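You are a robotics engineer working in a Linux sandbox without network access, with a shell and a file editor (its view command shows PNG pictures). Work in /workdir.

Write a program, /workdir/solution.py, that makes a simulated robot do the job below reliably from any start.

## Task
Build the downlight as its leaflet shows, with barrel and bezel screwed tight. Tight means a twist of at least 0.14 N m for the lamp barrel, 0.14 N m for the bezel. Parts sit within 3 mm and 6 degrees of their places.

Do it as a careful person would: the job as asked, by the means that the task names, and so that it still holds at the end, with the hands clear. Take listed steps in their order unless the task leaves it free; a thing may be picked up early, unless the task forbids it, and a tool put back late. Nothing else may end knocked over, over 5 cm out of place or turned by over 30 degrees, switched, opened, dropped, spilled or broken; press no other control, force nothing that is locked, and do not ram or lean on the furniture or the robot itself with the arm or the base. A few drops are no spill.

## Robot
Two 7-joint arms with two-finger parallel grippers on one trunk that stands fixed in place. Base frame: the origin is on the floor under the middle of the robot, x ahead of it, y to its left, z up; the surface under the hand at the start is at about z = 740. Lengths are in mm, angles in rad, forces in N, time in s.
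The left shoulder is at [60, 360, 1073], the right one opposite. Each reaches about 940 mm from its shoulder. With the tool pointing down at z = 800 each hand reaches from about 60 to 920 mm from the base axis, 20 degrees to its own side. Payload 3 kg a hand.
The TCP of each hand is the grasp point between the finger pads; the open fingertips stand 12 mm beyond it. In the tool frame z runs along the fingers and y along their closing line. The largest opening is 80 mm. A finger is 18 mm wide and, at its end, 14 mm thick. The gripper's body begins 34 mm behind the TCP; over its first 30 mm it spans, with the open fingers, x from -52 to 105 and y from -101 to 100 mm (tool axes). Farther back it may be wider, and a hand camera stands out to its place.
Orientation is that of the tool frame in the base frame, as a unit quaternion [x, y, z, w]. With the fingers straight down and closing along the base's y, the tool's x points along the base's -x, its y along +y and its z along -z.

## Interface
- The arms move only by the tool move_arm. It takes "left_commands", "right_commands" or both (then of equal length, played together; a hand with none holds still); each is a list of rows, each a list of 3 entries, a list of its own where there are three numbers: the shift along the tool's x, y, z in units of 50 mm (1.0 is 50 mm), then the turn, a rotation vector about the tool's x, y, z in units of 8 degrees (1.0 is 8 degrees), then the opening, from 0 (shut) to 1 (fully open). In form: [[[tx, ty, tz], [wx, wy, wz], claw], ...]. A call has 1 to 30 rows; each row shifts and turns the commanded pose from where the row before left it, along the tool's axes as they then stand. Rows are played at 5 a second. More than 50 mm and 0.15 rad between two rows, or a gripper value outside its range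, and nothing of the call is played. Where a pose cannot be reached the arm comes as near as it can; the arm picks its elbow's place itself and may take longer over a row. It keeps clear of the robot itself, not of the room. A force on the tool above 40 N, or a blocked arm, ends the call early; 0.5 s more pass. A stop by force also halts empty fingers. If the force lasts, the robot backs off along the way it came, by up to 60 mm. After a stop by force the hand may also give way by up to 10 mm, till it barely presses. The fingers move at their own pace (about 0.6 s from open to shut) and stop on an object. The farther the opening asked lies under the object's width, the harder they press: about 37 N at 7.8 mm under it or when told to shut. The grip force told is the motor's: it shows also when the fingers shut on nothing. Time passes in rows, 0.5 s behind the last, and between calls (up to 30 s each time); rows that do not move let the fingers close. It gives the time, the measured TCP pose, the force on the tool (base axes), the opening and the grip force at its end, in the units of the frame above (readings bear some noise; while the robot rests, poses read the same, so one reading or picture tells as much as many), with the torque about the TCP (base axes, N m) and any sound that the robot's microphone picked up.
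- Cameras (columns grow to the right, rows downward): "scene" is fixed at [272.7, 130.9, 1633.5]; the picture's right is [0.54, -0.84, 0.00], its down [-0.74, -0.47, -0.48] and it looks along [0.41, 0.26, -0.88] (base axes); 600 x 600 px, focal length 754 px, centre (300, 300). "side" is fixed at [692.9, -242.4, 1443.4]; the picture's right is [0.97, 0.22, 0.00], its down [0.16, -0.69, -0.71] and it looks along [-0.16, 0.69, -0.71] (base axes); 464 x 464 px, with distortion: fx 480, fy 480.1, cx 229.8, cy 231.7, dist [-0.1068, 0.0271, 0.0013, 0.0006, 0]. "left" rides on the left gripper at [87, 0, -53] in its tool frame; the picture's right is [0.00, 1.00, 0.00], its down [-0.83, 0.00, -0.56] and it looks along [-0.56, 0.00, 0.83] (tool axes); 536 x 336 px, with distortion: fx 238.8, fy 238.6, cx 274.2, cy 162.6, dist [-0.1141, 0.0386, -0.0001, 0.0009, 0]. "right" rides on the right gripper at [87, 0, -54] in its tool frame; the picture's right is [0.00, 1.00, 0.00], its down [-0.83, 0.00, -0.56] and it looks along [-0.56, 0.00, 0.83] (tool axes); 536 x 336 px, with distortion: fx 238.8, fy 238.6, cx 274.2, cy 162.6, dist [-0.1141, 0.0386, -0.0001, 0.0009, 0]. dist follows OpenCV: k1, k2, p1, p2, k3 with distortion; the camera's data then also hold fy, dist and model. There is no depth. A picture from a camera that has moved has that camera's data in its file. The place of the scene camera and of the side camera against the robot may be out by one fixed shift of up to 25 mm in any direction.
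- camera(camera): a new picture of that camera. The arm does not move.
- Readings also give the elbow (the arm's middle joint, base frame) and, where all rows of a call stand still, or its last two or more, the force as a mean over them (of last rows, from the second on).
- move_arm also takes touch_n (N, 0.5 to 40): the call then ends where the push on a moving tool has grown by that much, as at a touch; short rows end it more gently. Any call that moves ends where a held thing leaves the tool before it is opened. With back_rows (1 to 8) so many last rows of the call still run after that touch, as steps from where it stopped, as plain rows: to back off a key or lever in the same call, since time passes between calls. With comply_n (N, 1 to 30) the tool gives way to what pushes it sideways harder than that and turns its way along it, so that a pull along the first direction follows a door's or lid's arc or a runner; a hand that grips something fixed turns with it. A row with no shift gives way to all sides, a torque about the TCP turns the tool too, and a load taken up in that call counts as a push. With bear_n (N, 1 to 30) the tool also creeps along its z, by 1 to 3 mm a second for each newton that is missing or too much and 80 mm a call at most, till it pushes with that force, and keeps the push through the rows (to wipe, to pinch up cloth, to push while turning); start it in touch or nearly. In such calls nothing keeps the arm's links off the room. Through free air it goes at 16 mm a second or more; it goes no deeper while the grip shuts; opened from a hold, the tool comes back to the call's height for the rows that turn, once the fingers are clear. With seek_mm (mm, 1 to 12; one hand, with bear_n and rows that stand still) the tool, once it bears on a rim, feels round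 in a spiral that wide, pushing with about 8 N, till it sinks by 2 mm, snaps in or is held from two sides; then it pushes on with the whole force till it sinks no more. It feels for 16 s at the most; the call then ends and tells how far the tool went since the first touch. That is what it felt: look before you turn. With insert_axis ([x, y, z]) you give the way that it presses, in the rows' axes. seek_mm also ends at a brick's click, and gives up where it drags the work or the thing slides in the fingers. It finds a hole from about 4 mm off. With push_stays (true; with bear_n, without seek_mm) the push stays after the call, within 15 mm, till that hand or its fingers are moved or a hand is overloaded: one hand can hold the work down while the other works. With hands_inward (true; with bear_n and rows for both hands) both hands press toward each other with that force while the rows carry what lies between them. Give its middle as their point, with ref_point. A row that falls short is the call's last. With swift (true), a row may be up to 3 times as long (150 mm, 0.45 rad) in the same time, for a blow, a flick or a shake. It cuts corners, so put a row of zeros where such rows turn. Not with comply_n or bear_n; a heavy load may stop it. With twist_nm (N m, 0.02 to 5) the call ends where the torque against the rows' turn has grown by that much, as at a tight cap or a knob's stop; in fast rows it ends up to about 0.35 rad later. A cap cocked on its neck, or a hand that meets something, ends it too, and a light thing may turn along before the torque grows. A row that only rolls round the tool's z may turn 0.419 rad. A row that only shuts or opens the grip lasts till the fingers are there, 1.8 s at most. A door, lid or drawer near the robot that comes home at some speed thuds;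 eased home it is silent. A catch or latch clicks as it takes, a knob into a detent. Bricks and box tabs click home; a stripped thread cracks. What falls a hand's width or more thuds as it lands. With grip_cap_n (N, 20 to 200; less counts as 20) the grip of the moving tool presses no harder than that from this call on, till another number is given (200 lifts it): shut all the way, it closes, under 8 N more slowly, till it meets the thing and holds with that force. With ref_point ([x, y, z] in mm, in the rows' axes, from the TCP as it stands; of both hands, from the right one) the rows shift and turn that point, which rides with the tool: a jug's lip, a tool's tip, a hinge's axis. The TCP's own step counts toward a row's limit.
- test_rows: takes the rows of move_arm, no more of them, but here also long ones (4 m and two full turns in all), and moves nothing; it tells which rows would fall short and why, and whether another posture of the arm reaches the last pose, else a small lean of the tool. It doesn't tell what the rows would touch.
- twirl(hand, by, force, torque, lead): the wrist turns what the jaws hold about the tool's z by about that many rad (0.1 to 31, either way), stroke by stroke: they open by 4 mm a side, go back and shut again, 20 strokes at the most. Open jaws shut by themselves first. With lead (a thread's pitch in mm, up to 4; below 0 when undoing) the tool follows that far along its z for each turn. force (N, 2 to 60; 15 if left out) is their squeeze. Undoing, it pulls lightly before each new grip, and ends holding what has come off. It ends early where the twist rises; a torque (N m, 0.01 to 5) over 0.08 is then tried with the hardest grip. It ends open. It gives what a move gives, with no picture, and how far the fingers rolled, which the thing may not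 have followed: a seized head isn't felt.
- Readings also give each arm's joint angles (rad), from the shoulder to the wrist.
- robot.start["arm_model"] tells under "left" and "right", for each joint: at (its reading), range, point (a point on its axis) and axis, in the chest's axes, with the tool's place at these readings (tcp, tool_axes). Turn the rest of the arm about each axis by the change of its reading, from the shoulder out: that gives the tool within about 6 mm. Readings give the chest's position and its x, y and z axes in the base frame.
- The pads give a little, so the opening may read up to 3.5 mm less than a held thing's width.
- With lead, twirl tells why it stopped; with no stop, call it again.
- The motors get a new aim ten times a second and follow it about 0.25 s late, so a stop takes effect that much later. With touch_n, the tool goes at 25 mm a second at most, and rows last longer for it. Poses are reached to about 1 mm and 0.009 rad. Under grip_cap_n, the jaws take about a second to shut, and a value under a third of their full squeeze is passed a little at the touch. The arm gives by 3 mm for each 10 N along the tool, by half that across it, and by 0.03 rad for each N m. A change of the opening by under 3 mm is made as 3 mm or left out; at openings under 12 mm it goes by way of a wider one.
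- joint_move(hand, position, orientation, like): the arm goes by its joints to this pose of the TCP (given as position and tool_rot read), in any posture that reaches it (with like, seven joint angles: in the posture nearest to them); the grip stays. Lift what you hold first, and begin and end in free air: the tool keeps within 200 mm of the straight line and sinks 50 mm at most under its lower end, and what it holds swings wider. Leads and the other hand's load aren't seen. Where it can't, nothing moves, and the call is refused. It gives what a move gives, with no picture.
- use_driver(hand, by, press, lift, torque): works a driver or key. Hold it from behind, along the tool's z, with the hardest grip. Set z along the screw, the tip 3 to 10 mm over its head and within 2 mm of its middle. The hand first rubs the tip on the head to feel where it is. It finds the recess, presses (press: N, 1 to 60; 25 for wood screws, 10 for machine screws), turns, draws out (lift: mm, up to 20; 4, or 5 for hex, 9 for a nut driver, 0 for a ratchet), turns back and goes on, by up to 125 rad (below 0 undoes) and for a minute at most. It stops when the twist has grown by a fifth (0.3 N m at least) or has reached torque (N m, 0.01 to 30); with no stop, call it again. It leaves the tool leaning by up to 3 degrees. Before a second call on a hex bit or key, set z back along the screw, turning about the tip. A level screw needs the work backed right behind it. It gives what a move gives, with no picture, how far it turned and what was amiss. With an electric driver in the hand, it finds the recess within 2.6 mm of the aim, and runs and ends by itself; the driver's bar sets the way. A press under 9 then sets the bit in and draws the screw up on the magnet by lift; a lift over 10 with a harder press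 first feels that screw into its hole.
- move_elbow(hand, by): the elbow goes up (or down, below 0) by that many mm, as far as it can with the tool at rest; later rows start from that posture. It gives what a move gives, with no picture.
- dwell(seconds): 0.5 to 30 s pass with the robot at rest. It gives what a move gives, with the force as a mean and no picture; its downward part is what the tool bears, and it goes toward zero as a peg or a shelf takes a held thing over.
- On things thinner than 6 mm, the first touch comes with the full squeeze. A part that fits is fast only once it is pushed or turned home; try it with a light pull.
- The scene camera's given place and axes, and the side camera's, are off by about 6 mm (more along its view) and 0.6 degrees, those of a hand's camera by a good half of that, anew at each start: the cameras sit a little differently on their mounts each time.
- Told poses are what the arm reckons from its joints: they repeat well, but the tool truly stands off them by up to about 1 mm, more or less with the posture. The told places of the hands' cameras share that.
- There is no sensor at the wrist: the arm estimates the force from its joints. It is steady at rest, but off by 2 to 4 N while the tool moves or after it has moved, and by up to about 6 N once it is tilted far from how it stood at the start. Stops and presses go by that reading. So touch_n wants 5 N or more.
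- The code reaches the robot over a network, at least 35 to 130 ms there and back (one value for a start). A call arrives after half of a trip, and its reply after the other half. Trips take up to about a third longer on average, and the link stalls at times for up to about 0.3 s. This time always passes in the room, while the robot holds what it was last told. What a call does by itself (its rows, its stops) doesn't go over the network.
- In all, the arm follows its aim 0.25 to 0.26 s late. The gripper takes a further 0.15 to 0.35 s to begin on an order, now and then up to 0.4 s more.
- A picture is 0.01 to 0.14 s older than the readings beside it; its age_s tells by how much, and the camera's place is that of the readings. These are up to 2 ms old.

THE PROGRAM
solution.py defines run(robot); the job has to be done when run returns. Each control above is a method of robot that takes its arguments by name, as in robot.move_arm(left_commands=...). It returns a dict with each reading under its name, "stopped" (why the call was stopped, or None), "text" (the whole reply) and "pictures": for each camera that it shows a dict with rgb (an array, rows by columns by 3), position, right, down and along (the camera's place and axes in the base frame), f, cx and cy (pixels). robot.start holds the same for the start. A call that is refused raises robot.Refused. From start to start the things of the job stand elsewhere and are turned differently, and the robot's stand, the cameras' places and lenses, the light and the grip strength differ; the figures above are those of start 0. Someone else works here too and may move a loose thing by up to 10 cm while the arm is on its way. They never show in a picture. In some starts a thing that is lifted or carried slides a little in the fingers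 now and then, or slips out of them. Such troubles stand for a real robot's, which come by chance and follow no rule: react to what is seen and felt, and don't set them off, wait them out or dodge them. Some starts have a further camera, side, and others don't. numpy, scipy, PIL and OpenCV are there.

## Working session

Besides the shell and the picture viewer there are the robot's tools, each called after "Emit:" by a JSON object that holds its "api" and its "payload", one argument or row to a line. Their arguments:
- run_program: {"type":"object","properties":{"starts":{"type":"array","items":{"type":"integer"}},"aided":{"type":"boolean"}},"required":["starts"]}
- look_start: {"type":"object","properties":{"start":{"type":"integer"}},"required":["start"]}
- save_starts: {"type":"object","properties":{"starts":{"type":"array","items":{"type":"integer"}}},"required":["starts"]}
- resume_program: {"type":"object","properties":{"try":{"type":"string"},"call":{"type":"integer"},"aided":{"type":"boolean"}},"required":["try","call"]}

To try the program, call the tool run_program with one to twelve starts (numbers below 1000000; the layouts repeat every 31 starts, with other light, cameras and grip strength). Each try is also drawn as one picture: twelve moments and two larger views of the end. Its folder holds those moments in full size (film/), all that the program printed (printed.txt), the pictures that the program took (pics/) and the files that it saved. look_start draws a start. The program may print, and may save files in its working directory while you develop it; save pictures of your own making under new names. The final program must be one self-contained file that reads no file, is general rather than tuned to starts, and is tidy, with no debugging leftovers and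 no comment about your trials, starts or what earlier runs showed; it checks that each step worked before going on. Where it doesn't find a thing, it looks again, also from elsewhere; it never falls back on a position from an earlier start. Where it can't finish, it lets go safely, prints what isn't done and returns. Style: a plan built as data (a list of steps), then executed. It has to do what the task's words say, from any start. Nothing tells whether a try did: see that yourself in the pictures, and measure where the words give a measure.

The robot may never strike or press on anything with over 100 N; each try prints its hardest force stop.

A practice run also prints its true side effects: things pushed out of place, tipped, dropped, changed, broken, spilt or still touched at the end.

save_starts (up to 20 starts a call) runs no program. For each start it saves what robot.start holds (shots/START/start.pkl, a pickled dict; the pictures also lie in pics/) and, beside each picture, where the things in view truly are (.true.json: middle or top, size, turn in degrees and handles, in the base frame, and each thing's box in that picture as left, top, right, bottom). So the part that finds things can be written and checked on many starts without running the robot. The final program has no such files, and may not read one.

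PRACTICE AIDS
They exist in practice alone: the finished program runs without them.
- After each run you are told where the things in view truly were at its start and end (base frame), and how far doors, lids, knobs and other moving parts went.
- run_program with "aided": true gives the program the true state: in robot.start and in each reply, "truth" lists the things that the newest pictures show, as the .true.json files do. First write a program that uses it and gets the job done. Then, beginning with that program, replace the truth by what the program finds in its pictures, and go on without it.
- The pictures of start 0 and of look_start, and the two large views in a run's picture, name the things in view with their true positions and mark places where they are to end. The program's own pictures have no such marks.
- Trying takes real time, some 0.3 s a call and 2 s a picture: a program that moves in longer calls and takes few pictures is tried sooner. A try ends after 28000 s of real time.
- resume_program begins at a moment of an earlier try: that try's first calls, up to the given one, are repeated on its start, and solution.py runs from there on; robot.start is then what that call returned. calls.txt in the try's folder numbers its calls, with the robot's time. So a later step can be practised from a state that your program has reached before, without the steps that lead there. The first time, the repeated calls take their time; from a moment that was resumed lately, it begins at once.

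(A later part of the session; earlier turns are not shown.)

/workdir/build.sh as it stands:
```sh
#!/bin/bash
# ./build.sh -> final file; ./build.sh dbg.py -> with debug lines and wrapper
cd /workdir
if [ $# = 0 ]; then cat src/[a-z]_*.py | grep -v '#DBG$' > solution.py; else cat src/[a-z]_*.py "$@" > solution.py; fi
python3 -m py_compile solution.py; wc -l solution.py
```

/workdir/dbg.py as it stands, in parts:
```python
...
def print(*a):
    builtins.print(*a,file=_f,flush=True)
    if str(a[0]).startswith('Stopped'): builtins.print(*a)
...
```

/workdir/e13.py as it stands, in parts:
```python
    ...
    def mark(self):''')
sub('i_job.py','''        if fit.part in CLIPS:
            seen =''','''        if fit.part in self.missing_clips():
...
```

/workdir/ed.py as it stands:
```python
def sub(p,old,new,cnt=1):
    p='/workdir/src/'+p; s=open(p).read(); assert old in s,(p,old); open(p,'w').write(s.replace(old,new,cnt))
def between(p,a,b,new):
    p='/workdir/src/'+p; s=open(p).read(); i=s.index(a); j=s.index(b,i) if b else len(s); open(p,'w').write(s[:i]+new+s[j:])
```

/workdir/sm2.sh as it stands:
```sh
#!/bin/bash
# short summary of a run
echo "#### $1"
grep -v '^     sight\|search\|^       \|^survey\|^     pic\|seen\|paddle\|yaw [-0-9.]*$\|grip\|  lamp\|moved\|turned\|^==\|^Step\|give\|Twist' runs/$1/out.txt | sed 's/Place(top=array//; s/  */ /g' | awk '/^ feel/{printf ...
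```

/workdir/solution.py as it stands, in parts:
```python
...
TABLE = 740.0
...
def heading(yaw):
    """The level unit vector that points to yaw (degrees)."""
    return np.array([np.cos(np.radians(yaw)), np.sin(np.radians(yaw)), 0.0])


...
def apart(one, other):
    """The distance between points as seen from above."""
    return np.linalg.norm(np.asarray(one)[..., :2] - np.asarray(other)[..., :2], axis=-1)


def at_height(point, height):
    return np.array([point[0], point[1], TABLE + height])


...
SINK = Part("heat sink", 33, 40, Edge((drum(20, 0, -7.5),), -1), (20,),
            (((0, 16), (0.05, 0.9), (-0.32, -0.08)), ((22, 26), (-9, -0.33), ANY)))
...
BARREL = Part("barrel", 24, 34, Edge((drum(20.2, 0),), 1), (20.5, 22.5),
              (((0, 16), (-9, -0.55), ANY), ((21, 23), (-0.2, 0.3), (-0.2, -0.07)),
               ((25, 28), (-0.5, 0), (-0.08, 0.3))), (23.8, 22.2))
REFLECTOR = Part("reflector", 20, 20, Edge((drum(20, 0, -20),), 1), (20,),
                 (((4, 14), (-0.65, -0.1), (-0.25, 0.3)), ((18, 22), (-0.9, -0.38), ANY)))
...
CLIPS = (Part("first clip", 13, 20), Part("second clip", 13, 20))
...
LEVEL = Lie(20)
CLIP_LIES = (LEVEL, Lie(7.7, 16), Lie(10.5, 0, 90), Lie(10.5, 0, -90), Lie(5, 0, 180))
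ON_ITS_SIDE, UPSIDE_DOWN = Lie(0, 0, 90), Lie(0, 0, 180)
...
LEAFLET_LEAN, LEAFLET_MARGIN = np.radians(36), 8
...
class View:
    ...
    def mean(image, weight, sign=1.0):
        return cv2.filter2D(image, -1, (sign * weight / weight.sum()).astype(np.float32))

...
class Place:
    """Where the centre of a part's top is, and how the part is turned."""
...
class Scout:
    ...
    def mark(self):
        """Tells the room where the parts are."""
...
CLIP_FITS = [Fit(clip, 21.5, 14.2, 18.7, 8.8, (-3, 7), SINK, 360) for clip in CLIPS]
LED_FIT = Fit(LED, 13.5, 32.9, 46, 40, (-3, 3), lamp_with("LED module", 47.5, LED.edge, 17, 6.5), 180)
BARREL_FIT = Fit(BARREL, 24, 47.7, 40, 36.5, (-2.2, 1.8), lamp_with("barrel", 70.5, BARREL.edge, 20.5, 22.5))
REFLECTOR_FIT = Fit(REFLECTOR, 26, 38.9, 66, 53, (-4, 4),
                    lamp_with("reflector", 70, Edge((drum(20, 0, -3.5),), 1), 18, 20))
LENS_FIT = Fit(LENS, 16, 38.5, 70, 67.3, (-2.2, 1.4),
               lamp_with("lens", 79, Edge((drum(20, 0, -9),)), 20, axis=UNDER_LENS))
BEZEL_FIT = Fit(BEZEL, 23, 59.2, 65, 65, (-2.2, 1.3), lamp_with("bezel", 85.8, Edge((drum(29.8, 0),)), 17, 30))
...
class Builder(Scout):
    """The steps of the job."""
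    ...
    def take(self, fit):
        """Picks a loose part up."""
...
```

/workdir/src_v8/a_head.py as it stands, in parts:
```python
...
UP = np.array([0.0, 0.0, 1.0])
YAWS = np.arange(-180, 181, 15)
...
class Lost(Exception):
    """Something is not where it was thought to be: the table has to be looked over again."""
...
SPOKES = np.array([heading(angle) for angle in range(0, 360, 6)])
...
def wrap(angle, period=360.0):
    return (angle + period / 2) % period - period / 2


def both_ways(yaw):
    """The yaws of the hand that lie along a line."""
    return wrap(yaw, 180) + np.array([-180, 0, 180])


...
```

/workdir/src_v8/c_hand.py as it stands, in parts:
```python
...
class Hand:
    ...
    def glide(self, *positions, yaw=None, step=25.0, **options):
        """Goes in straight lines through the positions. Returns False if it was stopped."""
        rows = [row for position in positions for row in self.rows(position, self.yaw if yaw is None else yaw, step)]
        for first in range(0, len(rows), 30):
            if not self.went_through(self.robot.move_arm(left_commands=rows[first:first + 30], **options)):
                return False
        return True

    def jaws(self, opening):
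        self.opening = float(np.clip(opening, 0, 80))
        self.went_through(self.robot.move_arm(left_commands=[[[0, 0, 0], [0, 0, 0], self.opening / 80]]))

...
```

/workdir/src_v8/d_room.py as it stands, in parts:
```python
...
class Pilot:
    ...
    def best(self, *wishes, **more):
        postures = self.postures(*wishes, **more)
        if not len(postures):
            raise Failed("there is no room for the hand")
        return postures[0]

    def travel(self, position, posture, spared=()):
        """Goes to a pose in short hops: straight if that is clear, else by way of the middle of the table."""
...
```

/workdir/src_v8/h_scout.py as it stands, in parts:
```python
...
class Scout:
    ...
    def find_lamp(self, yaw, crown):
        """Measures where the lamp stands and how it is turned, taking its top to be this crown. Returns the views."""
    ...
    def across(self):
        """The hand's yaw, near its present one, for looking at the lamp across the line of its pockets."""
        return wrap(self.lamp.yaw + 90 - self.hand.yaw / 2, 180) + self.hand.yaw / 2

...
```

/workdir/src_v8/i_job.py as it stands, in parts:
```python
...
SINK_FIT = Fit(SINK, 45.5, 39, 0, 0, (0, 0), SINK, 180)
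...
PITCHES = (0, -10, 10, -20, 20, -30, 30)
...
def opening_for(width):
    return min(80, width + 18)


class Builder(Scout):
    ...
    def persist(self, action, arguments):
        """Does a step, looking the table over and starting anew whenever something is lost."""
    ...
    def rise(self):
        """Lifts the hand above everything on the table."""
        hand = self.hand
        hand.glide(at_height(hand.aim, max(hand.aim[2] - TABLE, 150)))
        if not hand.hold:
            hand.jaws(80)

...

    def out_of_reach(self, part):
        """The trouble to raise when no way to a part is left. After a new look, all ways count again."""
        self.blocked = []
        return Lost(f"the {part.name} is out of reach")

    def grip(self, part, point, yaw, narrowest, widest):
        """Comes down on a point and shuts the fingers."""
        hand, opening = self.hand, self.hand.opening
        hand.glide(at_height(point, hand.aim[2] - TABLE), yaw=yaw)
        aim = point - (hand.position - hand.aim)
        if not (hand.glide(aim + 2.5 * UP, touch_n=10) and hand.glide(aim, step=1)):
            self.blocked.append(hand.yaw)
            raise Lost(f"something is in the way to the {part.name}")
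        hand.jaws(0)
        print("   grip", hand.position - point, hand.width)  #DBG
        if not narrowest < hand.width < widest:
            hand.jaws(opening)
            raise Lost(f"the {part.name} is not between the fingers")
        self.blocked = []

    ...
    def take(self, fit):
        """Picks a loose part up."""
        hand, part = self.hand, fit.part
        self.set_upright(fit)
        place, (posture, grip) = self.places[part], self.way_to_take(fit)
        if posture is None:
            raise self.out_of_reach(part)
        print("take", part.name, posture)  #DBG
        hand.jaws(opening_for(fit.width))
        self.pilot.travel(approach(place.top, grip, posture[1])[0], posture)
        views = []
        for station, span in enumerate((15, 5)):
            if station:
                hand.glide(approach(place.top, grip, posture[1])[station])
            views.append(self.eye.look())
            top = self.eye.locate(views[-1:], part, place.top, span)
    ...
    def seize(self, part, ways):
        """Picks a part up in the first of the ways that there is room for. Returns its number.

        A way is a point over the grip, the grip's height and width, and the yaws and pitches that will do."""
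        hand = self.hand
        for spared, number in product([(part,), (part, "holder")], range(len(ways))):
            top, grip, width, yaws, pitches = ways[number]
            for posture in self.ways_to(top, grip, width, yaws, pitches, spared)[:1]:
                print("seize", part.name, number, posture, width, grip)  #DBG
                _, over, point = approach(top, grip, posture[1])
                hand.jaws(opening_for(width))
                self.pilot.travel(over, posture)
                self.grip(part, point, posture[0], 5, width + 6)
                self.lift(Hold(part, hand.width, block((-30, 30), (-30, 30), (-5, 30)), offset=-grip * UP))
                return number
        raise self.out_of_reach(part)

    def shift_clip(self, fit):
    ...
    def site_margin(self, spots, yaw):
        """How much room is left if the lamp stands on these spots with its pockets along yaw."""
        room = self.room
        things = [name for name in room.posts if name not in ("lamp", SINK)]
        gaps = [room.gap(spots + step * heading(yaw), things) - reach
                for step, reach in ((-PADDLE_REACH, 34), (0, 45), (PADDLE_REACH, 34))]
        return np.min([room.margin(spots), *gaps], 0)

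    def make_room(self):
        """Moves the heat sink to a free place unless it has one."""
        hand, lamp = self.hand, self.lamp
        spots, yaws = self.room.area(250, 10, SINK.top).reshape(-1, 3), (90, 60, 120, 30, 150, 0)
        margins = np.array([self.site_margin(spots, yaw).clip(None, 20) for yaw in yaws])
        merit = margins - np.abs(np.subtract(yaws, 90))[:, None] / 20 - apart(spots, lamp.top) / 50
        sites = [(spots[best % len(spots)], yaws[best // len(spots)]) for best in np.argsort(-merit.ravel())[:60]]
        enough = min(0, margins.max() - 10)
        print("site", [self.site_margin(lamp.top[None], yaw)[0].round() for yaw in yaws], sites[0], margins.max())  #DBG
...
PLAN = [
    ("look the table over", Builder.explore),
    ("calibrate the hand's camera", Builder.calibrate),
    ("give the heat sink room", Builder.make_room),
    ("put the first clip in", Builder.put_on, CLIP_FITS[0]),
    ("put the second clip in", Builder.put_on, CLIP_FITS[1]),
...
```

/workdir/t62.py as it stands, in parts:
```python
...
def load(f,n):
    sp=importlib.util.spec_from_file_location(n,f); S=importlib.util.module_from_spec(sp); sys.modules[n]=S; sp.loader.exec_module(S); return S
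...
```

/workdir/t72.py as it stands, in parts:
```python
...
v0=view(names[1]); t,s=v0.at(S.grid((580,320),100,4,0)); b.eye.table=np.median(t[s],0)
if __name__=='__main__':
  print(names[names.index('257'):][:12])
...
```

```bash
cd /workdir && cat > t80.py <<'E'
import pickle,sys,numpy as np, solution as S
from solution import *
from multiprocessing import Pool
st=pickle.load(open('shots/5/start.pkl','rb'))
class R: start=st; Refused=Exception
class Got(Exception): pass
def mk(lampxy,yaw,filled,crown):
    b=Builder(R()); r=b.room
    r.wall,r.back,r.front=544,890,480
    lf=np.r_[np.array([-1,0])*np.cos(LEAFLET_LEAN),np.sin(LEAFLET_LEAN)]
    r.planes=np.array([[0,-1,0,r.wall],[*lf,-lf@[r.back,0,TABLE]-8]])
    b.lamp=Place(at_height(lampxy,crown.top),yaw); b.crown=crown; b.filled=filled
    def stop(*a,**k): raise Got()
    b.hand.jaws=stop
    return b
def trial(a):
    name,seed,lo,hi=a; rng=np.random.default_rng(seed)
    fit,filled,crown={'clip1':(CLIP_FITS[0],[],SINK),'clip2':(CLIP_FITS[1],[0],SINK),'led':(LED_FIT,[0,180],SINK),'barrel':(BARREL_FIT,[0,180],LED_FIT.crown),
      'refl':(REFLECTOR_FIT,[0,180],replace(BARREL_FIT.crown,top=66)),'lens':(LENS_FIT,[0,180],REFLECTOR_FIT.crown),'bezel':(BEZEL_FIT,[0,180],LENS_FIT.crown)}[name]
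    b=mk((rng.uniform(560,740),rng.uniform(150,380)),rng.uniform(0,360),filled,crown); p=fit.part
    yaw=rng.uniform(-180,180); bear=rng.uniform(0,360)
    if p in CLIPS:
        lie=CLIP_LIES[rng.integers(1,5)]; pts=np.array([s*heading(yaw) for s in (3,-10,-22)]); rad=7; h=lie.height
    else:
        lie=[LEVEL,UPSIDE_DOWN,ON_ITS_SIDE][rng.integers(0,3 if p in (BARREL,REFLECTOR) else 2)]; pts=np.zeros((1,3)); rad=p.radius; h=p.top
    gap=rng.uniform(lo,hi)
    for d in np.arange(10,150,1.):
        top=at_height(b.lamp.top+d*heading(bear),h)
        if (apart(top+pts,b.lamp.top)-rad-26).min()>gap: break
    b.places={p:Place(top,yaw,lie)}; b.mark()
    try: b.take(fit)
    except Got: return 1
    except Lost: return 0
if __name__=='__main__':
  with Pool(4) as P:
    for name in 'clip1 clip2 led barrel refl lens bezel'.split():
        print(name,[np.mean(P.map(trial,[(name,s,lo,hi) for s in range(24)])).round(2) for lo,hi in ((0,5),(5,15),(15,30))],flush=True)
E
nproc; time python3 t80.py
```

```text
2
clip1 [np.float64(0.96), np.float64(1.0), np.float64(1.0)]
clip2 [np.float64(0.75), np.float64(0.92), np.float64(1.0)]
led [np.float64(0.5), np.float64(0.75), np.float64(1.0)]
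barrel [np.float64(0.96), np.float64(1.0), np.float64(1.0)]
refl [np.float64(0.67), np.float64(0.92), np.float64(1.0)]
lens [np.float64(0.67), np.float64(0.92), np.float64(1.0)]
bezel [np.float64(1.0), np.float64(1.0), np.float64(1.0)]
real	1m32.380s
user	2m56.116s
sys	0m3.060s
```

```bash
cd /workdir && cat > t81.py <<'E'
from t80 import *
def trial2(a):
    name,seed,lo,hi,where=a; rng=np.random.default_rng(seed)
    fit,filled,crown={'clip2':(CLIP_FITS[1],[0],SINK),'led':(LED_FIT,[0,180],SINK),'barrel':(BARREL_FIT,[0,180],LED_FIT.crown),
      'refl':(REFLECTOR_FIT,[0,180],replace(BARREL_FIT.crown,top=66)),'lens':(LENS_FIT,[0,180],REFLECTOR_FIT.crown),'bezel':(BEZEL_FIT,[0,180],LENS_FIT.crown)}[name]
    b=mk((600,200),rng.uniform(0,360),filled,crown); p=fit.part
    yaw=rng.uniform(-180,180); bear=rng.uniform(0,360)
    if p in CLIPS:
        lie=CLIP_LIES[rng.integers(1,5)]; pts=np.array([s*heading(yaw) for s in (3,-10,-22)]); rad=7; h=lie.height
    else:
        lie=[LEVEL,UPSIDE_DOWN,ON_ITS_SIDE][rng.integers(0,3 if p in (BARREL,REFLECTOR) else 2)]; pts=np.zeros((1,3)); rad=p.radius; h=p.top
    gap=rng.uniform(lo,hi)
    if where=='wall': top=at_height((rng.uniform(520,800),544-gap-rad-pts[:,1].max()),h)
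    else: top=at_height((890-gap-rad-pts[:,0].max(),rng.uniform(100,440)),h)
    b.places={p:Place(top,yaw,lie)}; b.mark()
    try: b.take(fit)
    except Got: return 1
    except Lost: return 0
if __name__=='__main__':
  with Pool(2) as P:
   for where in ('wall','leaf'):
    for name in 'clip2 led barrel refl bezel'.split():
        print(where,name,[float(np.mean(P.map(trial2,[(name,s,lo,hi,where) for s in range(20)])).round(2)) for lo,hi in ((0,5),(5,15),(15,30),(30,50),(50,80))],flush=True)
E
time python3 t81.py
```

```text
wall clip2 [0.35, 0.65, 1.0, 1.0, 1.0]
wall led [0.05, 1.0, 1.0, 1.0, 1.0]
wall barrel [0.8, 0.85, 0.9, 0.95, 1.0]
wall refl [0.6, 0.8, 0.85, 0.95, 1.0]
wall bezel [0.95, 1.0, 1.0, 1.0, 1.0]
leaf clip2 [0.45, 0.55, 1.0, 1.0, 1.0]
leaf led [0.8, 1.0, 1.0, 1.0, 1.0]
leaf barrel [0.9, 1.0, 1.0, 1.0, 1.0]
leaf refl [0.85, 0.9, 1.0, 1.0, 1.0]
leaf bezel [1.0, 1.0, 1.0, 1.0, 1.0]
real	2m52.279s
user	5m14.912s
sys	0m3.854s
```

```bash
cd /workdir && python3 - <<'E'
from ed import sub, between
between('i_job.py','    def out_of_reach(self, part):','    def grip(self','''    def cannot_reach(self, part):
        """With no way to a part left, gives it room if it lies at the lamp. After a new look, all ways count again."""
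        self.blocked = []
        if part is not SINK and self.room.gap(self.places[part].top[None], ["lamp"])[0] < part.radius + 25:
            self.slide_lamp(part)
        raise Lost(f"the {part.name} is out of reach")

''')
sub('i_job.py','''        if posture is None:
            raise self.out_of_reach(part)
''','''        if posture is None:
            self.cannot_reach(part)
''')
sub('i_job.py','''                return number
        raise self.out_of_reach(part)
''','''                return number
        self.cannot_reach(part)
''')
sub('i_job.py','''    def make_room(self):''','''    def slide_lamp(self, part):
        """Slides the lamp a little way off a part, holding it by the heat sink or by the barrel once that is on."""
        hand, lamp, room = self.hand, self.lamp, self.room
        print(f"  Sliding the lamp off the {part.name}.")
        self.find_lamp(self.across(), self.crown)
        height, width = (SINK_FIT.grip, SINK_FIT.width) if BARREL in self.to_fit else (58, BARREL_FIT.width)
        start = at_height(lamp.top, height)
        spots = start + np.r_[25 * SPOKES, 45 * SPOKES]
        spots = spots[room.gap(spots, [part]) > room.gap(start[None], [part]) + 15]
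        end = spots[self.site_margin(spots, lamp.yaw).argmax()]
        print("   slide lamp", start, end, self.site_margin(end[None], lamp.yaw))  #DBG
        hand.jaws(opening_for(width))
        posture = self.pilot.best(lambda *_: [start + 60 * UP, start, end], both_ways(lamp.yaw), PITCHES, hand.opening,
                                  ("lamp",))
        self.pilot.travel(start + 60 * UP, posture)
        self.grip(self.crown, start, posture[0], width - 3, width + 3)
        hand.glide(hand.aim + end - start, step=5)
        hand.jaws(opening_for(width))
        lamp.top = at_height(end, self.crown.top)
        self.mark()

    def make_room(self):''')
E
cat > exp_160.py <<'E'


def run(robot):
    b = Builder(robot)
    b.offered = b.lifted = CLIPS[1]
    b.to_fit.remove(CLIPS[0])
    b.rise()
    b.hand.park_other = lambda: None
    for number, (words, action, *arguments) in enumerate(PLAN[:2] + PLAN[4:7]):
        print(f"Step {number + 1}: {words}.")
        b.persist(action, arguments)
E
./build.sh exp_160.py dbg.py
```

```text
1809 solution.py
```

Emit:
{"api": "resume_program", "payload": {
  "try": "066_start160",
  "call": 171,
  "aided": true
}}

```text
start 160: the program ran to its end; ended at 291 s after 58 calls; force stops 0; side effects: none; picture: runs/067_start160/film.png
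truly, at the start (base frame, mm): heat sink middle [718.0, 216.0, 763.0], turned 11.0 degrees; led module middle [795.0, 221.0, 744.0], turned 16.0 degrees; spring clip middle [666.0, 287.0, 754.0], turned -103.0 degrees; spring clip middle [684.0, 362.0, 754.0], turned 77.0 degrees; reflector middle [549.0, 185.0, 750.0], turned -49.0 degrees; frosted lens middle [522.0, 345.0, 746.0], turned -11.0 degrees; lamp barrel middle [675.0, 138.0, 757.0], turned -15.0 degrees; bezel middle [768.0, 128.0, 750.0], turned 106.0 degrees; blue plug middle [538.0, -22.0, 746.0], turned 90.0 degrees; clip holder middle [675.0, 325.0, 748.0], turned -103.0 degrees; red plug middle [590.0, -22.0, 746.0], turned 90.0 degrees; green plug middle [642.0, -22.0, 746.0], turned 90.0 degrees; yellow plug middle [694.0, -22.0, 746.0], turned 90.0 degrees
truly, at the end (base frame, mm): heat sink middle [760.0, 294.0, 763.0], turned 58.0 degrees; led module middle [795.0, 221.0, 744.0], turned 16.0 degrees; spring clip middle [785.0, 333.0, 762.0], turned 58.0 degrees; spring clip middle [762.0, 335.0, 744.0], turned -157.0 degrees; reflector middle [549.0, 185.0, 750.0], turned -49.0 degrees; frosted lens middle [522.0, 345.0, 746.0], turned -11.0 degrees; lamp barrel middle [675.0, 138.0, 757.0], turned -15.0 degrees; bezel middle [768.0, 128.0, 750.0], turned 106.0 degrees; clip holder middle [674.0, 325.0, 748.0], turned -103.0 degrees; downlight leaflet middle [1001.0, 243.0, 873.0], turned -96.0 degrees; yellow plug middle [694.0, -22.0, 746.0], turned 90.0 degrees; green plug middle [642.0, -22.0, 746.0], turned 90.0 degrees; red plug middle [590.0, -22.0, 746.0], turned 90.0 degrees; blue plug middle [538.0, -22.0, 746.0], turned 90.0 degrees
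Stopped CRASH Traceback (most recent call last):
  File "solution.py", line 1807, in run
    try: _run(_Spy(robot))
         ~~~~^^^^^^^^^^^^^
  File "solution.py", line 1782, in run
    b.persist(action, arguments)
    ~~~~~~~~~^^^^^^^^^^^^^^^^^^^
  File "solution.py", line 1245, in persist
    return action(self, *arguments)
  File "solution.py", line 1624, in put_on
    self.take(fit)
    ~~~~~~~~~^^^^^
  File "solution.py", line 1319, in take
    self.set_upright(fit)
    ~~~~~~~~~~~~~~~~^^^^^
  File "solution.py", line 1364, in set_upright
    self.shift_clip(fit)
    ~~~~~~~~~~~~~~~^^^^^
  File "solution.py", line 1402, in shift_clip
    if self.seize(fit.part, ways) == 0:
       ~~~~~~~~~~^^^^^^^^^^^^^^^^
  File "solution.py", line 1388, in seize
    self.cannot_reach(part)
    ~~~~~~~~~~~~~~~~~^^^^^^
  File "solution.py", line 1279, in cannot_reach
    self.slide_lamp(part)
    ~~~~~~~~~~~~~~~^^^^^^
  File "solution.py", line 1515, in slide_lamp
    posture = self.pilot.best(lambda *_: [start + 60 * UP, start, end], both_ways(lamp.yaw), PITCHES, hand.opening,
                              ("lamp",))
  File "solution.py", line 479, in best
    raise Failed("there is no room for the hand")
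<run_path>.Failed: there is no room for the hand
```

```bash
cd /workdir && grep -v '^     sight\|^     pic' runs/067_start160/out.txt | cut -c1-260 | head -60
```

```text
Step 1: look the table over.
   search LED module 0.87 [794.57 219.5  740.  ]
   search lens 0.87 [523.07 341.   740.  ]
   search heat sink 0.86 [760.07 290.   740.  ]
   search bezel 0.83 [769.07 126.5  740.  ]
   search barrel 0.74 [674.57 138.5  740.  ]
   search reflector 0.73 [550.07 182.   740.  ]
   paddle at [790.   341.15 767.91] 5
   paddle at [753.73 330.46 748.74] 4
survey {'LED module': (array([795.41, 221.83, 747.5 ]), 0.0), 'lens': (array([522.25, 345.61, 752.  ]), 0.0), 'bezel': (array([768.08, 128.66, 761.  ]), 0.0), 'barrel': (array([674.96, 137.93, 774.  ]), 0.0), 'reflector': (array([549.53, 185.86, 760.  ]), 0.0)
room 544.0 908.6615245009075 480.0
Step 2: calibrate the hand's camera.
mount heat sink [ 3.14  3.05 -0.77  0.57  0.16  0.23] [ 0.52  0.68 -0.29] 6 [0.26 0.63 0.2  0.09 0.14 0.06]
   search LED module 1.0 [798.16 223.5  740.  ]
   search lens 0.99 [519.16 342.   740.  ]
   search bezel 0.96 [768.16 127.5  740.  ]
   search heat sink 0.87 [760.66 291.   740.  ]
   search barrel 0.86 [675.16 141.   740.  ]
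   search reflector 0.85 [549.16 186.   740.  ]
   paddle at [789.64 340.43 767.2 ] 5
   paddle at [753.26 329.67 748.42] 4
survey {'LED module': (array([794.88, 221.12, 747.5 ]), 0.0), 'lens': (array([521.84, 344.86, 752.  ]), 0.0), 'bezel': (array([767.66, 128.03, 761.  ]), 0.0), 'barrel': (array([674.54, 137.3 , 774.  ]), 0.0), 'reflector': (array([549.11, 185.22, 760.  ]), 0.0)
Step 3: put the second clip in.
   travel gap 2.8 None [769.33 348.82 823.42  50.     0.    -0.5 ]
   lies [753.3  330.63 748.74] [2.79 3.55 2.43 2.44 2.96] (-156, Lie(height=7.7, tilt=16, roll=0))
examined second clip Place(top=array([753.3 , 330.63, 748.74]), yaw=-156, lie=Lie(height=7.7, tilt=16, roll=0))
  Sliding the lamp off the second clip.
   lamp [760.28 293.37 780.25] [0.17 0.05 0.25]
   yaw 58.1
   slide lamp [760.28 293.37 785.5 ] [780.5  278.68 785.5 ] [-6.12]
Stopped CRASH Traceback (most recent call last):
  File "solution.py", line 1807, in run
    try: _run(_Spy(robot))
         ~~~~^^^^^^^^^^^^^
  File "solution.py", line 1782, in run
    b.persist(action, arguments)
    ~~~~~~~~~^^^^^^^^^^^^^^^^^^^
  File "solution.py", line 1245, in persist
    return action(self, *arguments)
  File "solution.py", line 1624, in put_on
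    self.take(fit)
    ~~~~~~~~~^^^^^
  File "solution.py", line 1319, in take
    self.set_upright(fit)
    ~~~~~~~~~~~~~~~~^^^^^
  File "solution.py", line 1364, in set_upright
    self.shift_clip(fit)
    ~~~~~~~~~~~~~~~^^^^^
  File "solution.py", line 1402, in shift_clip
    if self.seize(fit.part, ways) == 0:
       ~~~~~~~~~~^^^^^^^^^^^^^^^^
  File "solution.py", line 1388, in seize
    self.cannot_reach(part)
    ~~~~~~~~~~~~~~~~~^^^^^^
  File "solution.py", line 1279, in cannot_reach
    self.slide_lamp(part)
    ~~~~~~~~~~~~~~~^^^^^^
  File "solution.py", line 1515, in slide_lamp
    posture = self.pilot.best(lambda *_: [start + 60 * UP, start, end], both_ways(lamp.yaw), PITCHES, hand.opening,
                              ("lamp",))
```

```bash
cd /workdir && sed -i 's/^    b.rise()/    b.rise(); b.room.posts["holder"] = posts(np.array([675.,325,0]), -103, range(-42,43,21), 26, 16)/' exp_160.py && ./build.sh exp_160.py dbg.py
```

```text
1809 solution.py
```

Emit:
{"api": "resume_program", "payload": {
  "try": "066_start160",
  "call": 171,
  "aided": true
}}

```text
start 160: the program ran to its end; ended at 483 s after 236 calls; force stops 0; side effects: none; picture: runs/068_start160/film.png
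truly, at the start (base frame, mm): heat sink middle [718.0, 216.0, 763.0], turned 11.0 degrees; led module middle [795.0, 221.0, 744.0], turned 16.0 degrees; spring clip middle [666.0, 287.0, 754.0], turned -103.0 degrees; spring clip middle [684.0, 362.0, 754.0], turned 77.0 degrees; reflector middle [549.0, 185.0, 750.0], turned -49.0 degrees; frosted lens middle [522.0, 345.0, 746.0], turned -11.0 degrees; lamp barrel middle [675.0, 138.0, 757.0], turned -15.0 degrees; bezel middle [768.0, 128.0, 750.0], turned 106.0 degrees; blue plug middle [538.0, -22.0, 746.0], turned 90.0 degrees; clip holder middle [675.0, 325.0, 748.0], turned -103.0 degrees; red plug middle [590.0, -22.0, 746.0], turned 90.0 degrees; green plug middle [642.0, -22.0, 746.0], turned 90.0 degrees; yellow plug middle [694.0, -22.0, 746.0], turned 90.0 degrees
truly, at the end (base frame, mm): heat sink middle [780.0, 280.0, 763.0], turned 58.0 degrees; led module middle [780.0, 280.0, 784.0], turned 58.0 degrees; spring clip middle [805.0, 320.0, 762.0], turned 58.0 degrees; spring clip middle [755.0, 241.0, 762.0], turned -122.0 degrees; reflector middle [549.0, 185.0, 750.0], turned -49.0 degrees; frosted lens middle [522.0, 345.0, 746.0], turned -11.0 degrees; lamp barrel middle [780.0, 280.0, 794.0], turned -15.0 degrees; bezel middle [768.0, 128.0, 750.0], turned 106.0 degrees; clip holder middle [674.0, 325.0, 748.0], turned -103.0 degrees; downlight leaflet middle [1001.0, 243.0, 873.0], turned -96.0 degrees; yellow plug middle [694.0, -22.0, 746.0], turned 90.0 degrees; green plug middle [642.0, -22.0, 746.0], turned 90.0 degrees; red plug middle [590.0, -22.0, 746.0], turned 90.0 degrees; blue plug middle [538.0, -22.0, 746.0], turned 90.0 degrees
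```

```bash
cd /workdir && ./sm2.sh 068_start160
```

```text
#### 068_start160
room 544.0 908.7602564102565 480.0
mount heat sink [ 3.22 2.74 -1.1 0.6 0.16 0.12] [ 0.53 0.49 -0.49] 6 [0.33 0.72 0.21 0.28 0.21 0.22]
 lies [753. 331.26 749.66] [2.81 3.12 2.66 2.62 2.74] (-156, Lie(height=7.7, tilt=16, roll=0))
examined second clip ([753. , 331.26, 749.66]), yaw=-156, lie=Lie(height=7.7, tilt=16, roll=0))
 Sliding the lamp off the second clip.
<slamp [759.66> Looking again: the second clip is out of reach.
 lies [753.09 330.85 747.61] [2.73 3.62 2.64 2.58 3.05] (-156, Lie(height=7.7, tilt=16, roll=0))
examined second clip ([753.09, 330.85, 747.61]), yaw=-156, lie=Lie(height=7.7, tilt=16, roll=0))
seize second clip 2 [-66. 0. -0.5] 39.0 13.5
 travel gap 9.5 -0.5 [761.58 334.64 792.61 -66. 0. -0.5 ]
lay down [578.76 279. 740. ] [-15. 0. -0.5]
 lies [576.56 270.6 747.82] [2.65 3.59 2.32 2.6 3.19] (-105, Lie(height=7.7, tilt=16, roll=0))
examined second clip ([576.56, 270.6 , 747.82]), yaw=-105, lie=Lie(height=7.7, tilt=16, roll=0))

take second clip [75. 0. -0.5] put {0.0,0.0:-0.2}
take LED module [-60. 0. -0.5] put {0.0,0.0:-0.4}
take barrel [ 0. 0. -0.5] put {0.0,0.0:0.1}
```

```bash
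cd /workdir && python3 - <<'E'
from ed import sub, between
sub('i_job.py','''        hand.jaws(opening_for(width))
        posture = self.pilot.best(lambda *_: [start + 60 * UP, start, end], both_ways(lamp.yaw), PITCHES, hand.opening,
                                  ("lamp",))
''','''        yaws = YAWS[np.abs(wrap(YAWS - lamp.yaw, 180)) < 50]
        hand.jaws(opening_for(width))
        posture = self.pilot.best(lambda *_: [start + 60 * UP, start, end], yaws, PITCHES, hand.opening, ("lamp",))
''')
E
cat > exp_slide.py <<'E'


_take = Builder.take
_slid = set()


def _slidetake(self, fit):
    if fit.part is not SINK and fit.part not in _slid:
        _slid.add(fit.part)
        self.slide_lamp(fit.part)
        raise Lost("forced slide")
    _take(self, fit)


Builder.take = _slidetake
E
./build.sh exp_slide.py dbg.py
```

```text
1813 solution.py
```

Emit:
{"api": "run_program", "payload": {
  "starts": [160,159],
  "aided": true
}}

```text
start 160: the program ran to its end; ended at 378 s after 258 calls; force stops 0; side effects: none; picture: runs/069_start160/film.png
truly, at the start (base frame, mm): heat sink middle [718.0, 216.0, 763.0], turned 11.0 degrees; led module middle [795.0, 221.0, 744.0], turned 16.0 degrees; spring clip middle [666.0, 287.0, 754.0], turned -103.0 degrees; spring clip middle [684.0, 362.0, 754.0], turned 77.0 degrees; reflector middle [549.0, 185.0, 750.0], turned -49.0 degrees; frosted lens middle [522.0, 345.0, 746.0], turned -11.0 degrees; lamp barrel middle [675.0, 138.0, 757.0], turned -15.0 degrees; bezel middle [768.0, 128.0, 750.0], turned 106.0 degrees; blue plug middle [538.0, -22.0, 746.0], turned 90.0 degrees; clip holder middle [675.0, 325.0, 748.0], turned -103.0 degrees; red plug middle [590.0, -22.0, 746.0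], turned 90.0 degrees; green plug middle [642.0, -22.0, 746.0], turned 90.0 degrees; yellow plug middle [694.0, -22.0, 746.0], turned 90.0 degrees
truly, at the end (base frame, mm): heat sink middle [803.0, 164.0, 765.0], turned -22.0 degrees; led module middle [804.0, 217.0, 744.0], turned 6.0 degrees; spring clip middle [666.0, 287.0, 754.0], turned -103.0 degrees; spring clip middle [684.0, 362.0, 754.0], turned 77.0 degrees; reflector middle [549.0, 185.0, 750.0], turned -49.0 degrees; frosted lens middle [522.0, 345.0, 746.0], turned -11.0 degrees; lamp barrel middle [675.0, 138.0, 757.0], turned -15.0 degrees; bezel middle [766.0, 122.0, 750.0], turned 103.0 degrees; yellow plug middle [694.0, -22.0, 746.0], turned 90.0 degrees; green plug middle [642.0, -22.0, 746.0], turned 90.0 degrees; red plug middle [590.0, -22.0, 746.0], turned 90.0 degrees; clip holder middle [675.0, 325.0, 748.0], turned -103.0 degrees; blue plug middle [538.0, -22.0, 746.0], turned 90.0 degrees; downlight leaflet middle [1001.0, 243.0, 873.0], turned -96.0 degrees
Stopped: the heat sink is not to be seen. Not done: give the heat sink room; put the first clip in; put the second clip in; set the LED module on its pins; set the barrel on; screw the barrel tight; put the reflector in; lay the lens on; set the bezel on; screw the bezel tight.

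start 159: the program ran to its end; ended at 1123 s after 983 calls; force stops 0; side effects: none; picture: runs/069_start159/film.png
truly, at the start (base frame, mm): heat sink middle [341.0, 242.0, 763.0], turned 131.0 degrees; led module middle [527.0, 622.0, 744.0], turned 165.0 degrees; spring clip middle [537.0, 477.0, 754.0], turned -90.0 degrees; spring clip middle [537.0, 554.0, 754.0], turned 90.0 degrees; reflector middle [402.0, 557.0, 750.0], turned 74.0 degrees; frosted lens middle [619.0, 511.0, 746.0], turned 30.0 degrees; lamp barrel middle [587.0, 281.0, 757.0], turned -70.0 degrees; bezel middle [424.0, 391.0, 750.0], turned -156.0 degrees; yellow plug middle [494.0, 128.0, 746.0], turned 90.0 degrees; green plug middle [442.0, 128.0, 746.0], turned 90.0 degrees; red plug middle [390.0, 128.0, 746.0], turned 90.0 degrees; clip holder middle [537.0, 515.0, 748.0], turned -90.0 degrees; blue plug middle [338.0, 128.0, 746.0], turned 90.0 degrees; wiring chart middle [857.0, -65.0, 933.0], turned -90.0 degrees
truly, at the end (base frame, mm): heat sink middle [407.0, 232.0, 763.0], turned -155.0 degrees; led module middle [408.0, 232.0, 784.0], turned -156.0 degrees; spring clip middle [450.0, 251.0, 762.0], turned 25.0 degrees; spring clip middle [365.0, 212.0, 762.0], turned -155.0 degrees; reflector middle [408.0, 231.0, 800.0], turned -77.0 degrees; frosted lens middle [407.0, 231.0, 813.0], turned -121.0 degrees; lamp barrel middle [407.0, 232.0, 789.0], turned 46.0 degrees; bezel middle [407.0, 232.0, 811.0], turned 53.0 degrees; red plug middle [390.0, 128.0, 746.0], turned 90.0 degrees; green plug middle [442.0, 128.0, 746.0], turned 90.0 degrees; blue plug middle [338.0, 128.0, 746.0], turned 90.0 degrees; yellow plug middle [494.0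, 128.0, 746.0], turned 90.0 degrees; clip holder middle [537.0, 515.0, 748.0], turned -90.0 degrees; socket lid middle [622.0, -405.0, 794.0], turned to -0.0 degrees (shut 0.0, open 115.0); brown mailer left inner wall middle [443.0, -427.0, 741.0], turned to 0.0 degrees (shut 90.0, open 0.0); brown mailer left wall top middle [443.0, -464.0, 741.0], turned to 0.0 degrees (shut 90.0, open 0.0)
truly, parts that move: socket lid turns from 0 (shut) to 115 (open) degrees: -0 at the start, -0 to -0 on the way, -0 at the end; brown mailer left inner wall turns from 90 (shut) to 0 (open) degrees: 0 at the start, 0 to 0 on the way, 0 at the end; brown mailer left wall top turns from 90 (shut) to 0 (open) degrees: 0 at the start, 0 to 0 on the way, 0 at the end
```

```bash
cd /workdir && ./sm2.sh 069_start159; grep -v '^     sight' runs/069_start160/out.txt | cut -c1-200 | sed -n 20,75p; python3 - <<'E'
import cv2,glob,numpy as np
fs=sorted(glob.glob('runs/069_start160/pics/*left.png'))
ims=[cv2.imread(f) for f in fs[-7:-1]]
cv2.imwrite('v160.png',np.vstack([np.hstack(ims[:3]),np.hstack(ims[3:6])]))
E
```

```text
#### 069_start159
room 688.0 708.0 284.0
mount heat sink [ 1.06 0.49 -0.93 0.15 0.37 0.07] [ 1.18 -0.01 0.06] 6 [0.09 0.13 0.33 0.19 0.08 0.08]
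site [-36.0, -36.0, -36.0, -36.0, -36.0, -36.0] (array([508., 338., 780.]), 90) 20.0

take heat sink [ 0. -10. -0.5]  Sliding the lamp off the first clip.
<slamp [506.85> Looking again: forced slide.

take first clip [89. 0. -0.5] put {0.0,0.0:10.0}{-0.9,0.0:10.0}{0.9,0.0:0.4} Sliding the lamp off the second clip.
<slamp [523.56> Looking again: forced slide.

take second clip [-89. 0. -0.5] put {0.0,0.0:10.9}{-0.9,0.0:10.0}{0.9,0.0:9.8}{-1.8,0.0:9.8}{1.8,0.0:9.9}{0.0,-0.9:-0.3} Sliding the lamp off the LED module.
<slamp [478.29> Looking again: forced slide.

take LED module [90. 10. -0.5] put {0.0,0.0:5.5}{-0.9,0.0:0.7} Sliding the lamp off the barrel.
<slamp [455.72> Looking again: forced slide.

take barrel [-30. 0. -0.5] put {0.0,0.0:0.0}
screw [60. 0. -0.5] 69.7 69.2 68.6 68.0 67.8 67.0 66.6 66.5 66.1 65.9 65.6 65.6 T25:0.206/40  Sliding the lamp off the reflector.
<slamp [418.1> Looking again: forced slide.

take reflector [ 0. 0. -0.5] put {0.0,0.0:16.8}{-0.9,0.0:12.7}{0.9,0.0:-1.3} Sliding the lamp off the lens.
<slamp [460.84> Looking again: forced slide.

take lens [ 0. 0. -0.5] put {0.0,0.0:0.4} axis [-0.49 0.14 0. ] 1.0
 Sliding the lamp off the bezel.
 axis [-0.47 0.1 0. ] 1.0
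<slamp [416.98> Looking again: forced slide.

take bezel [30. 0. -0.5]  axis [-0.65 -0.66 0. ] 1.0
put {0.0,0.0:-0.3}
screw [60. 0. -0.5] 84.6 84.2 83.8 83.5 82.7 82.3 81.9 81.6 81.3 81.0 80.9 80.7 80.4 T25:0.236/39 The downlight is built.

     pic 7 call 26 ('sink', 718, 216, 763, 11, 0)
     pic 8 call 29 ('sink', 718, 216, 763, 11, 0)
     pic 9 call 31 ('sink', 718, 216, 763, 11, 0)
     pic 10 call 34 ('sink', 718, 216, 763, 11, 0)
     pic 11 call 36 ('sink', 718, 216, 763, 11, 0)
mount heat sink [ 3.34  2.72 -1.42  0.43  0.13  0.03] [ 0.41  0.65 -0.13] 6 [0.37 0.41 0.4  0.43 0.22 0.09]
   search LED module 1.0 [794.01 219.   740.  ]
   search lens 0.98 [519.51 343.5  740.  ]
   search bezel 0.96 [768.51 127.5  740.  ]
   search heat sink 0.88 [716.01 216.   740.  ]
   search barrel 0.86 [675.51 135.   740.  ]
   search reflector 0.85 [549.51 181.5  740.  ]
   paddle at [664.19 279.14 759.82] 6
   paddle at [685.45 369.94 760.18] 5
survey {'LED module': (array([795.1 , 221.23, 747.5 ]), 0.0), 'lens': (array([521.56, 344.58, 752.  ]), 0.0), 'bezel': (array([768.3, 128.1, 761. ]), 0.0), 'barrel': (array([674.79, 137.17, 774.  ]), 
Step 3: give the heat sink room.
site [-8.0, -23.0, -28.0, -15.0, -20.0, -29.0] (array([759.01, 294.  , 780.  ]), 60) 15.664491149743284
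take heat sink [ 0.   0.  -0.5]
     pic 12 call 40 ('sink', 718, 216, 763, 11, 0)
   seen [-0.37 -0.1   0.  ]
     pic 13 call 42 ('sink', 718, 216, 763, 11, 0)
   seen [0.25 0.3  0.  ]
   grip [-0.19  0.51  0.1 ] 38.6
     pic 14 call 47 ('sink', 718, 217, 763, 11, 0)
      STOP joint_move stopped (left hand): the held thing left the tool; the commanded pose is now the measured one time_s: 67.9 left_position: [746.2, 266.9, 883.3] left_tool_rot: [-0.264, 0.965, 0.0
  Looking again: the heat sink slips out of the fingers.
     pic 15 call 55 ('sink', 803, 164, 765, -22, 90)
     pic 16 call 61 ('sink', 803, 164, 765, -22, 90)
     pic 17 call 64 ('sink', 803, 164, 765, -22, 90)
     pic 18 call 68 ('sink', 803, 164, 765, -22, 90)
   search lens 0.97 [521.01 342.   740.  ]
   search LED module 0.96 [803.01 217.5  740.  ]
   search bezel 0.9 [765.51 123.   740.  ]
   search reflector 0.86 [548.01 181.5  740.  ]
   search barrel 0.84 [672.51 136.5  740.  ]
   search heat sink 0.02 [795.51 -72.   740.  ]
   again
     pic 19 call 70 ('sink', 803, 164, 765, -22, 90)
     pic 20 call 73 ('sink', 803, 164, 765, -22, 90)
     pic 21 call 76 ('sink', 803, 164, 765, -22, 90)
   search lens 0.99 [521.01 346.5  740.  ]
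   search LED module 0.97 [804.51 219.   740.  ]
   search bezel 0.93 [767.01 118.5  740.  ]
   search barrel 0.86 [675.51 136.5  740.  ]
   search reflector 0.86 [548.01 181.5  740.  ]
   search heat sink 0.02 [795.51 -72.   740.  ]
  Looking again: the heat sink is not to be seen.
     pic 22 call 85 ('sink', 803, 164, 765, -22, 90)
     pic 23 call 91 ('sink', 803, 164, 765, -22, 90)
     pic 24 call 94 ('sink', 803, 164, 765, -22, 90)
     pic 25 call 98 ('sink', 803, 164, 765, -22, 90)
   search lens 0.97 [522.51 342.   740.  ]
   search LED module 0.96 [803.01 216.   740.  ]
   search bezel 0.9 [765.51 121.5  740.  ]
   search reflector 0.87 [549.51 181.5  740.  ]
   search barrel 0.84 [675.51 136.5  740.  ]
```

View /workdir/v160.png

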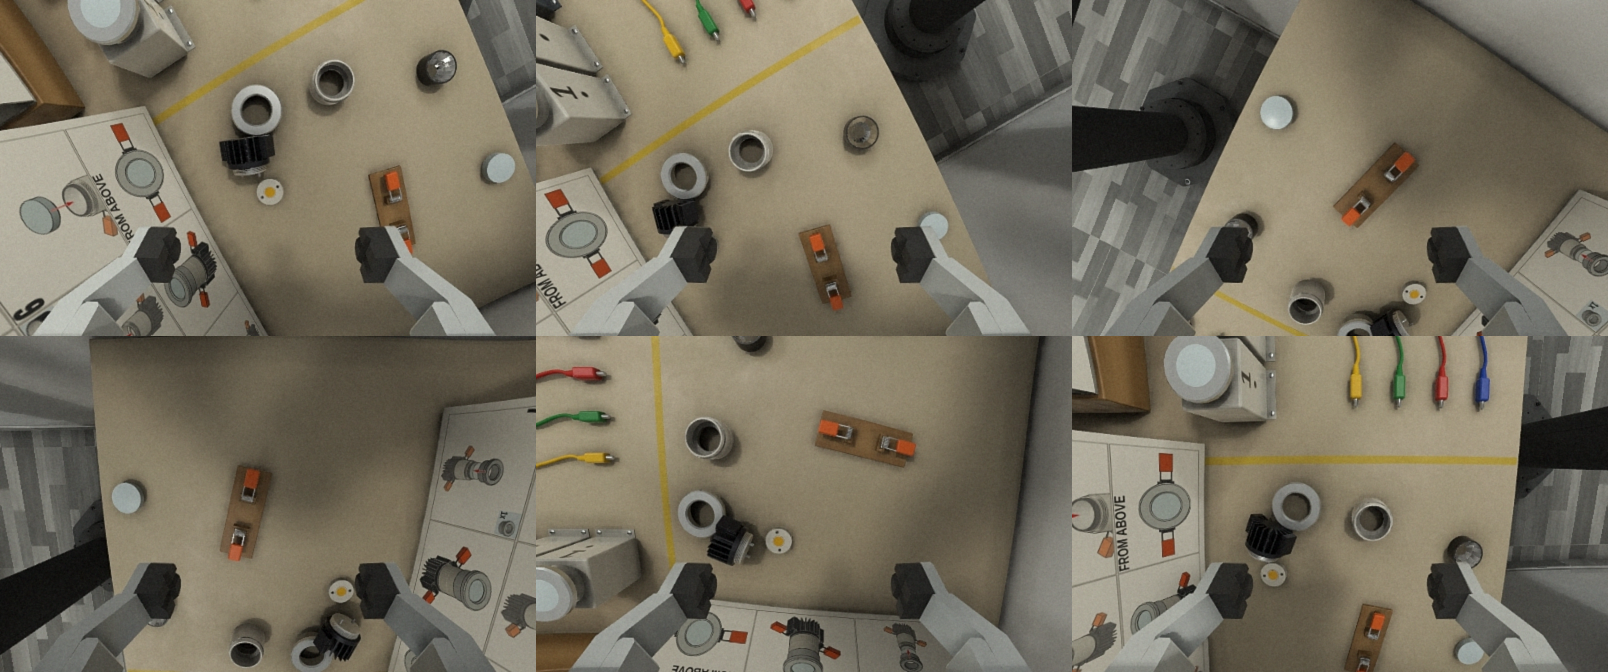

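```bash
cd /workdir && cat src/e_view.py; grep -n "SINK\b" src/*.py | grep -v "^src/a_" | cut -c1-170; grep -n "\.radius" src/*.py | cut -c1-150
```

```text
# ---------------------------------------------------------------- seeing

# A finger's outline with a margin: z in the tool frame, inner and outer y from its pad.
FINGER_OUTLINE = np.array([(17, -3, 18), (-8, -3, 22), (-25, -3, 34), (-45, -12, 40)])


class View:
    """A picture of the hand's camera.

    mount holds how that camera is off its told place: a shift (mm) and a turn (0.01 rad) along its own axes."""

    def __init__(self, picture, tcp, opening, mount):
        self.tcp, self.mount = tcp, mount
        self.place = np.array(picture["position"], float)
        self.axes = Rotation.from_matrix(np.array([picture[key] for key in ("right", "down", "along")]).T).as_matrix()
        self.focal = np.array([picture["f"], picture.get("fy", picture["f"])])
        self.centre = np.array([picture["cx"], picture["cy"]])
        self.distortion = picture.get("dist", np.zeros(5))
        self.rgb = picture["rgb"].astype(np.float32)
        red, green, blue = np.log(cv2.GaussianBlur(self.rgb, (0, 0), 0.6) + 6).transpose(2, 0, 1)
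        self.tones = np.dstack([(red + green + blue) / 3, red - blue, green - (red + blue) / 2])
        self.clear = np.ones(red.shape, np.float32)
        self.clear[[0, -1]] = self.clear[:, [0, -1]] = 0
        for side in (-1, 1):
            for low, high in ((0, 1), (1, 2), (2, 3)):
                self.hide([(x, side * (opening / 2 + y), z) for z, *ys in FINGER_OUTLINE[[low, high]] for y in ys
                           for x in (-12, 12)])

    def hide(self, corners):
        """Marks what a solid with these corners in the tool frame covers."""
        pixels = self.pixels((np.array(corners, float) - CAMERA) @ CAMERA_AXES)
        cv2.fillConvexPoly(self.clear, cv2.convexHull(pixels.round().astype(np.int32)), 0)

    def pixels(self, seen):
        """The pixels of points that are given along the camera's own axes."""
        depth = np.maximum(seen[..., 2], 0.55 * np.hypot(seen[..., 0], seen[..., 1]) + 1e-6)
        x, y = seen[..., 0] / depth, seen[..., 1] / depth
        k1, k2, p1, p2, k3 = self.distortion
        r = x * x + y * y
        gain = 1 + r * (k1 + r * (k2 + r * k3))
        bent = [x * gain + 2 * p1 * x * y + p2 * (r + 2 * x * x), y * gain + p1 * (r + 2 * y * y) + 2 * p2 * x * y]
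        return np.stack(bent, -1) * self.focal + self.centre

    def project(self, points):
        seen = (points - self.place) @ self.axes - self.mount[:3]
        return self.pixels(seen @ cv2.Rodrigues(self.mount[3:] / 100)[0])

    def sample(self, image, pixels, smooth=cv2.INTER_LINEAR):
        return cv2.remap(image, pixels.astype(np.float32), None, smooth)

    def at(self, points):
        """Lightness, warmth and greenness at a grid of points, and where they can be seen."""
        pixels = self.project(points)
        return self.sample(self.tones, pixels), self.sample(self.clear, pixels) > 0.99


src/h_scout.py:17:        self.to_fit = [*CLIPS, *(part for part in ROUND if part is not SINK)]
src/h_scout.py:20:        self.lamp, self.crown = Place(np.zeros(3)), SINK
src/h_scout.py:97:        loose = [part for part in ROUND if part is not held and (part in self.to_fit or part is SINK and not taken)]
src/h_scout.py:100:            if part not in tops and (part is not self.lifted or part is SINK):
src/h_scout.py:105:        if SINK in tops:
src/h_scout.py:106:            self.lamp.top = self.places.pop(SINK).top
src/h_scout.py:155:        for part in (SINK, LED, LENS, BEZEL):
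src/h_scout.py:208:        if SINK not in (*self.places, hold and hold.part):
src/h_scout.py:219:            return [steep] if hand.hold and crown is not SINK else [steep, guess + 75 * UP]
src/h_scout.py:232:        if crown is SINK and not (known and hand.hold):
src/i_job.py:25:SINK_FIT = Fit(SINK, 45.5, 39, 0, 0, (0, 0), SINK, 180)
src/i_job.py:26:CLIP_FITS = [Fit(clip, 21.5, 14.2, 18.7, 8.8, (-3, 7), SINK, 360) for clip in CLIPS]
src/i_job.py:106:        if part is not SINK and self.room.gap(self.places[part].top[None], ["lamp"])[0] < part.radius + 25:
src/i_job.py:164:        if part is SINK:
src/i_job.py:326:        things = [name for name in room.posts if name not in ("lamp", SINK)]
src/i_job.py:355:        spots, yaws = self.room.area(250, 10, SINK.top).reshape(-1, 3), (90, 60, 120, 30, 150, 0)
src/i_job.py:363:                self.find_lamp(0, SINK)
src/i_job.py:365:                    self.find_lamp(self.across(), SINK)
src/i_job.py:367:            self.places[SINK] = Place(lamp.top, lamp.yaw)
src/i_job.py:379:                self.find_lamp(self.across(), SINK)
src/f_find.py:146:    shapes = {UPSIDE_DOWN: drum(part.radius, 0, part.top),
src/f_find.py:147:              ON_ITS_SIDE: drum(part.radius, -part.top / 2, part.top / 2)[:, ::-1] + part.radius * UP}
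src/h_scout.py:206:            self.room.posts[part] = posts(place.top, place.yaw, steps, part.radius, height)
src/i_job.py:106:        if part is not SINK and self.room.gap(self.places[part].top[None], ["lamp"])[0] < part.radius + 25:
src/i_job.py:173:        solid = block((-34, 14), (-11, 11), (-23, 6)) if part in CLIPS else drum(part.radius + 2, -8 - part.top, 2)
src/i_job.py:240:            grips = {BEZEL: [part.top], LENS: [LOWEST]}.get(part, [max(LOWEST, part.top / 2), part.radius])
src/i_job.py:244:            grips, wall = [part.radius], (part.radius - 3) * heading(place.yaw + 90)
src/i_job.py:245:            ways = [(place.top + side * wall, part.radius, width, both_ways(place.yaw + turn), PITCHES)
src/i_job.py:266:            self.lower(at_height(spot, part.radius + 9), part.radius - 2.5)
```

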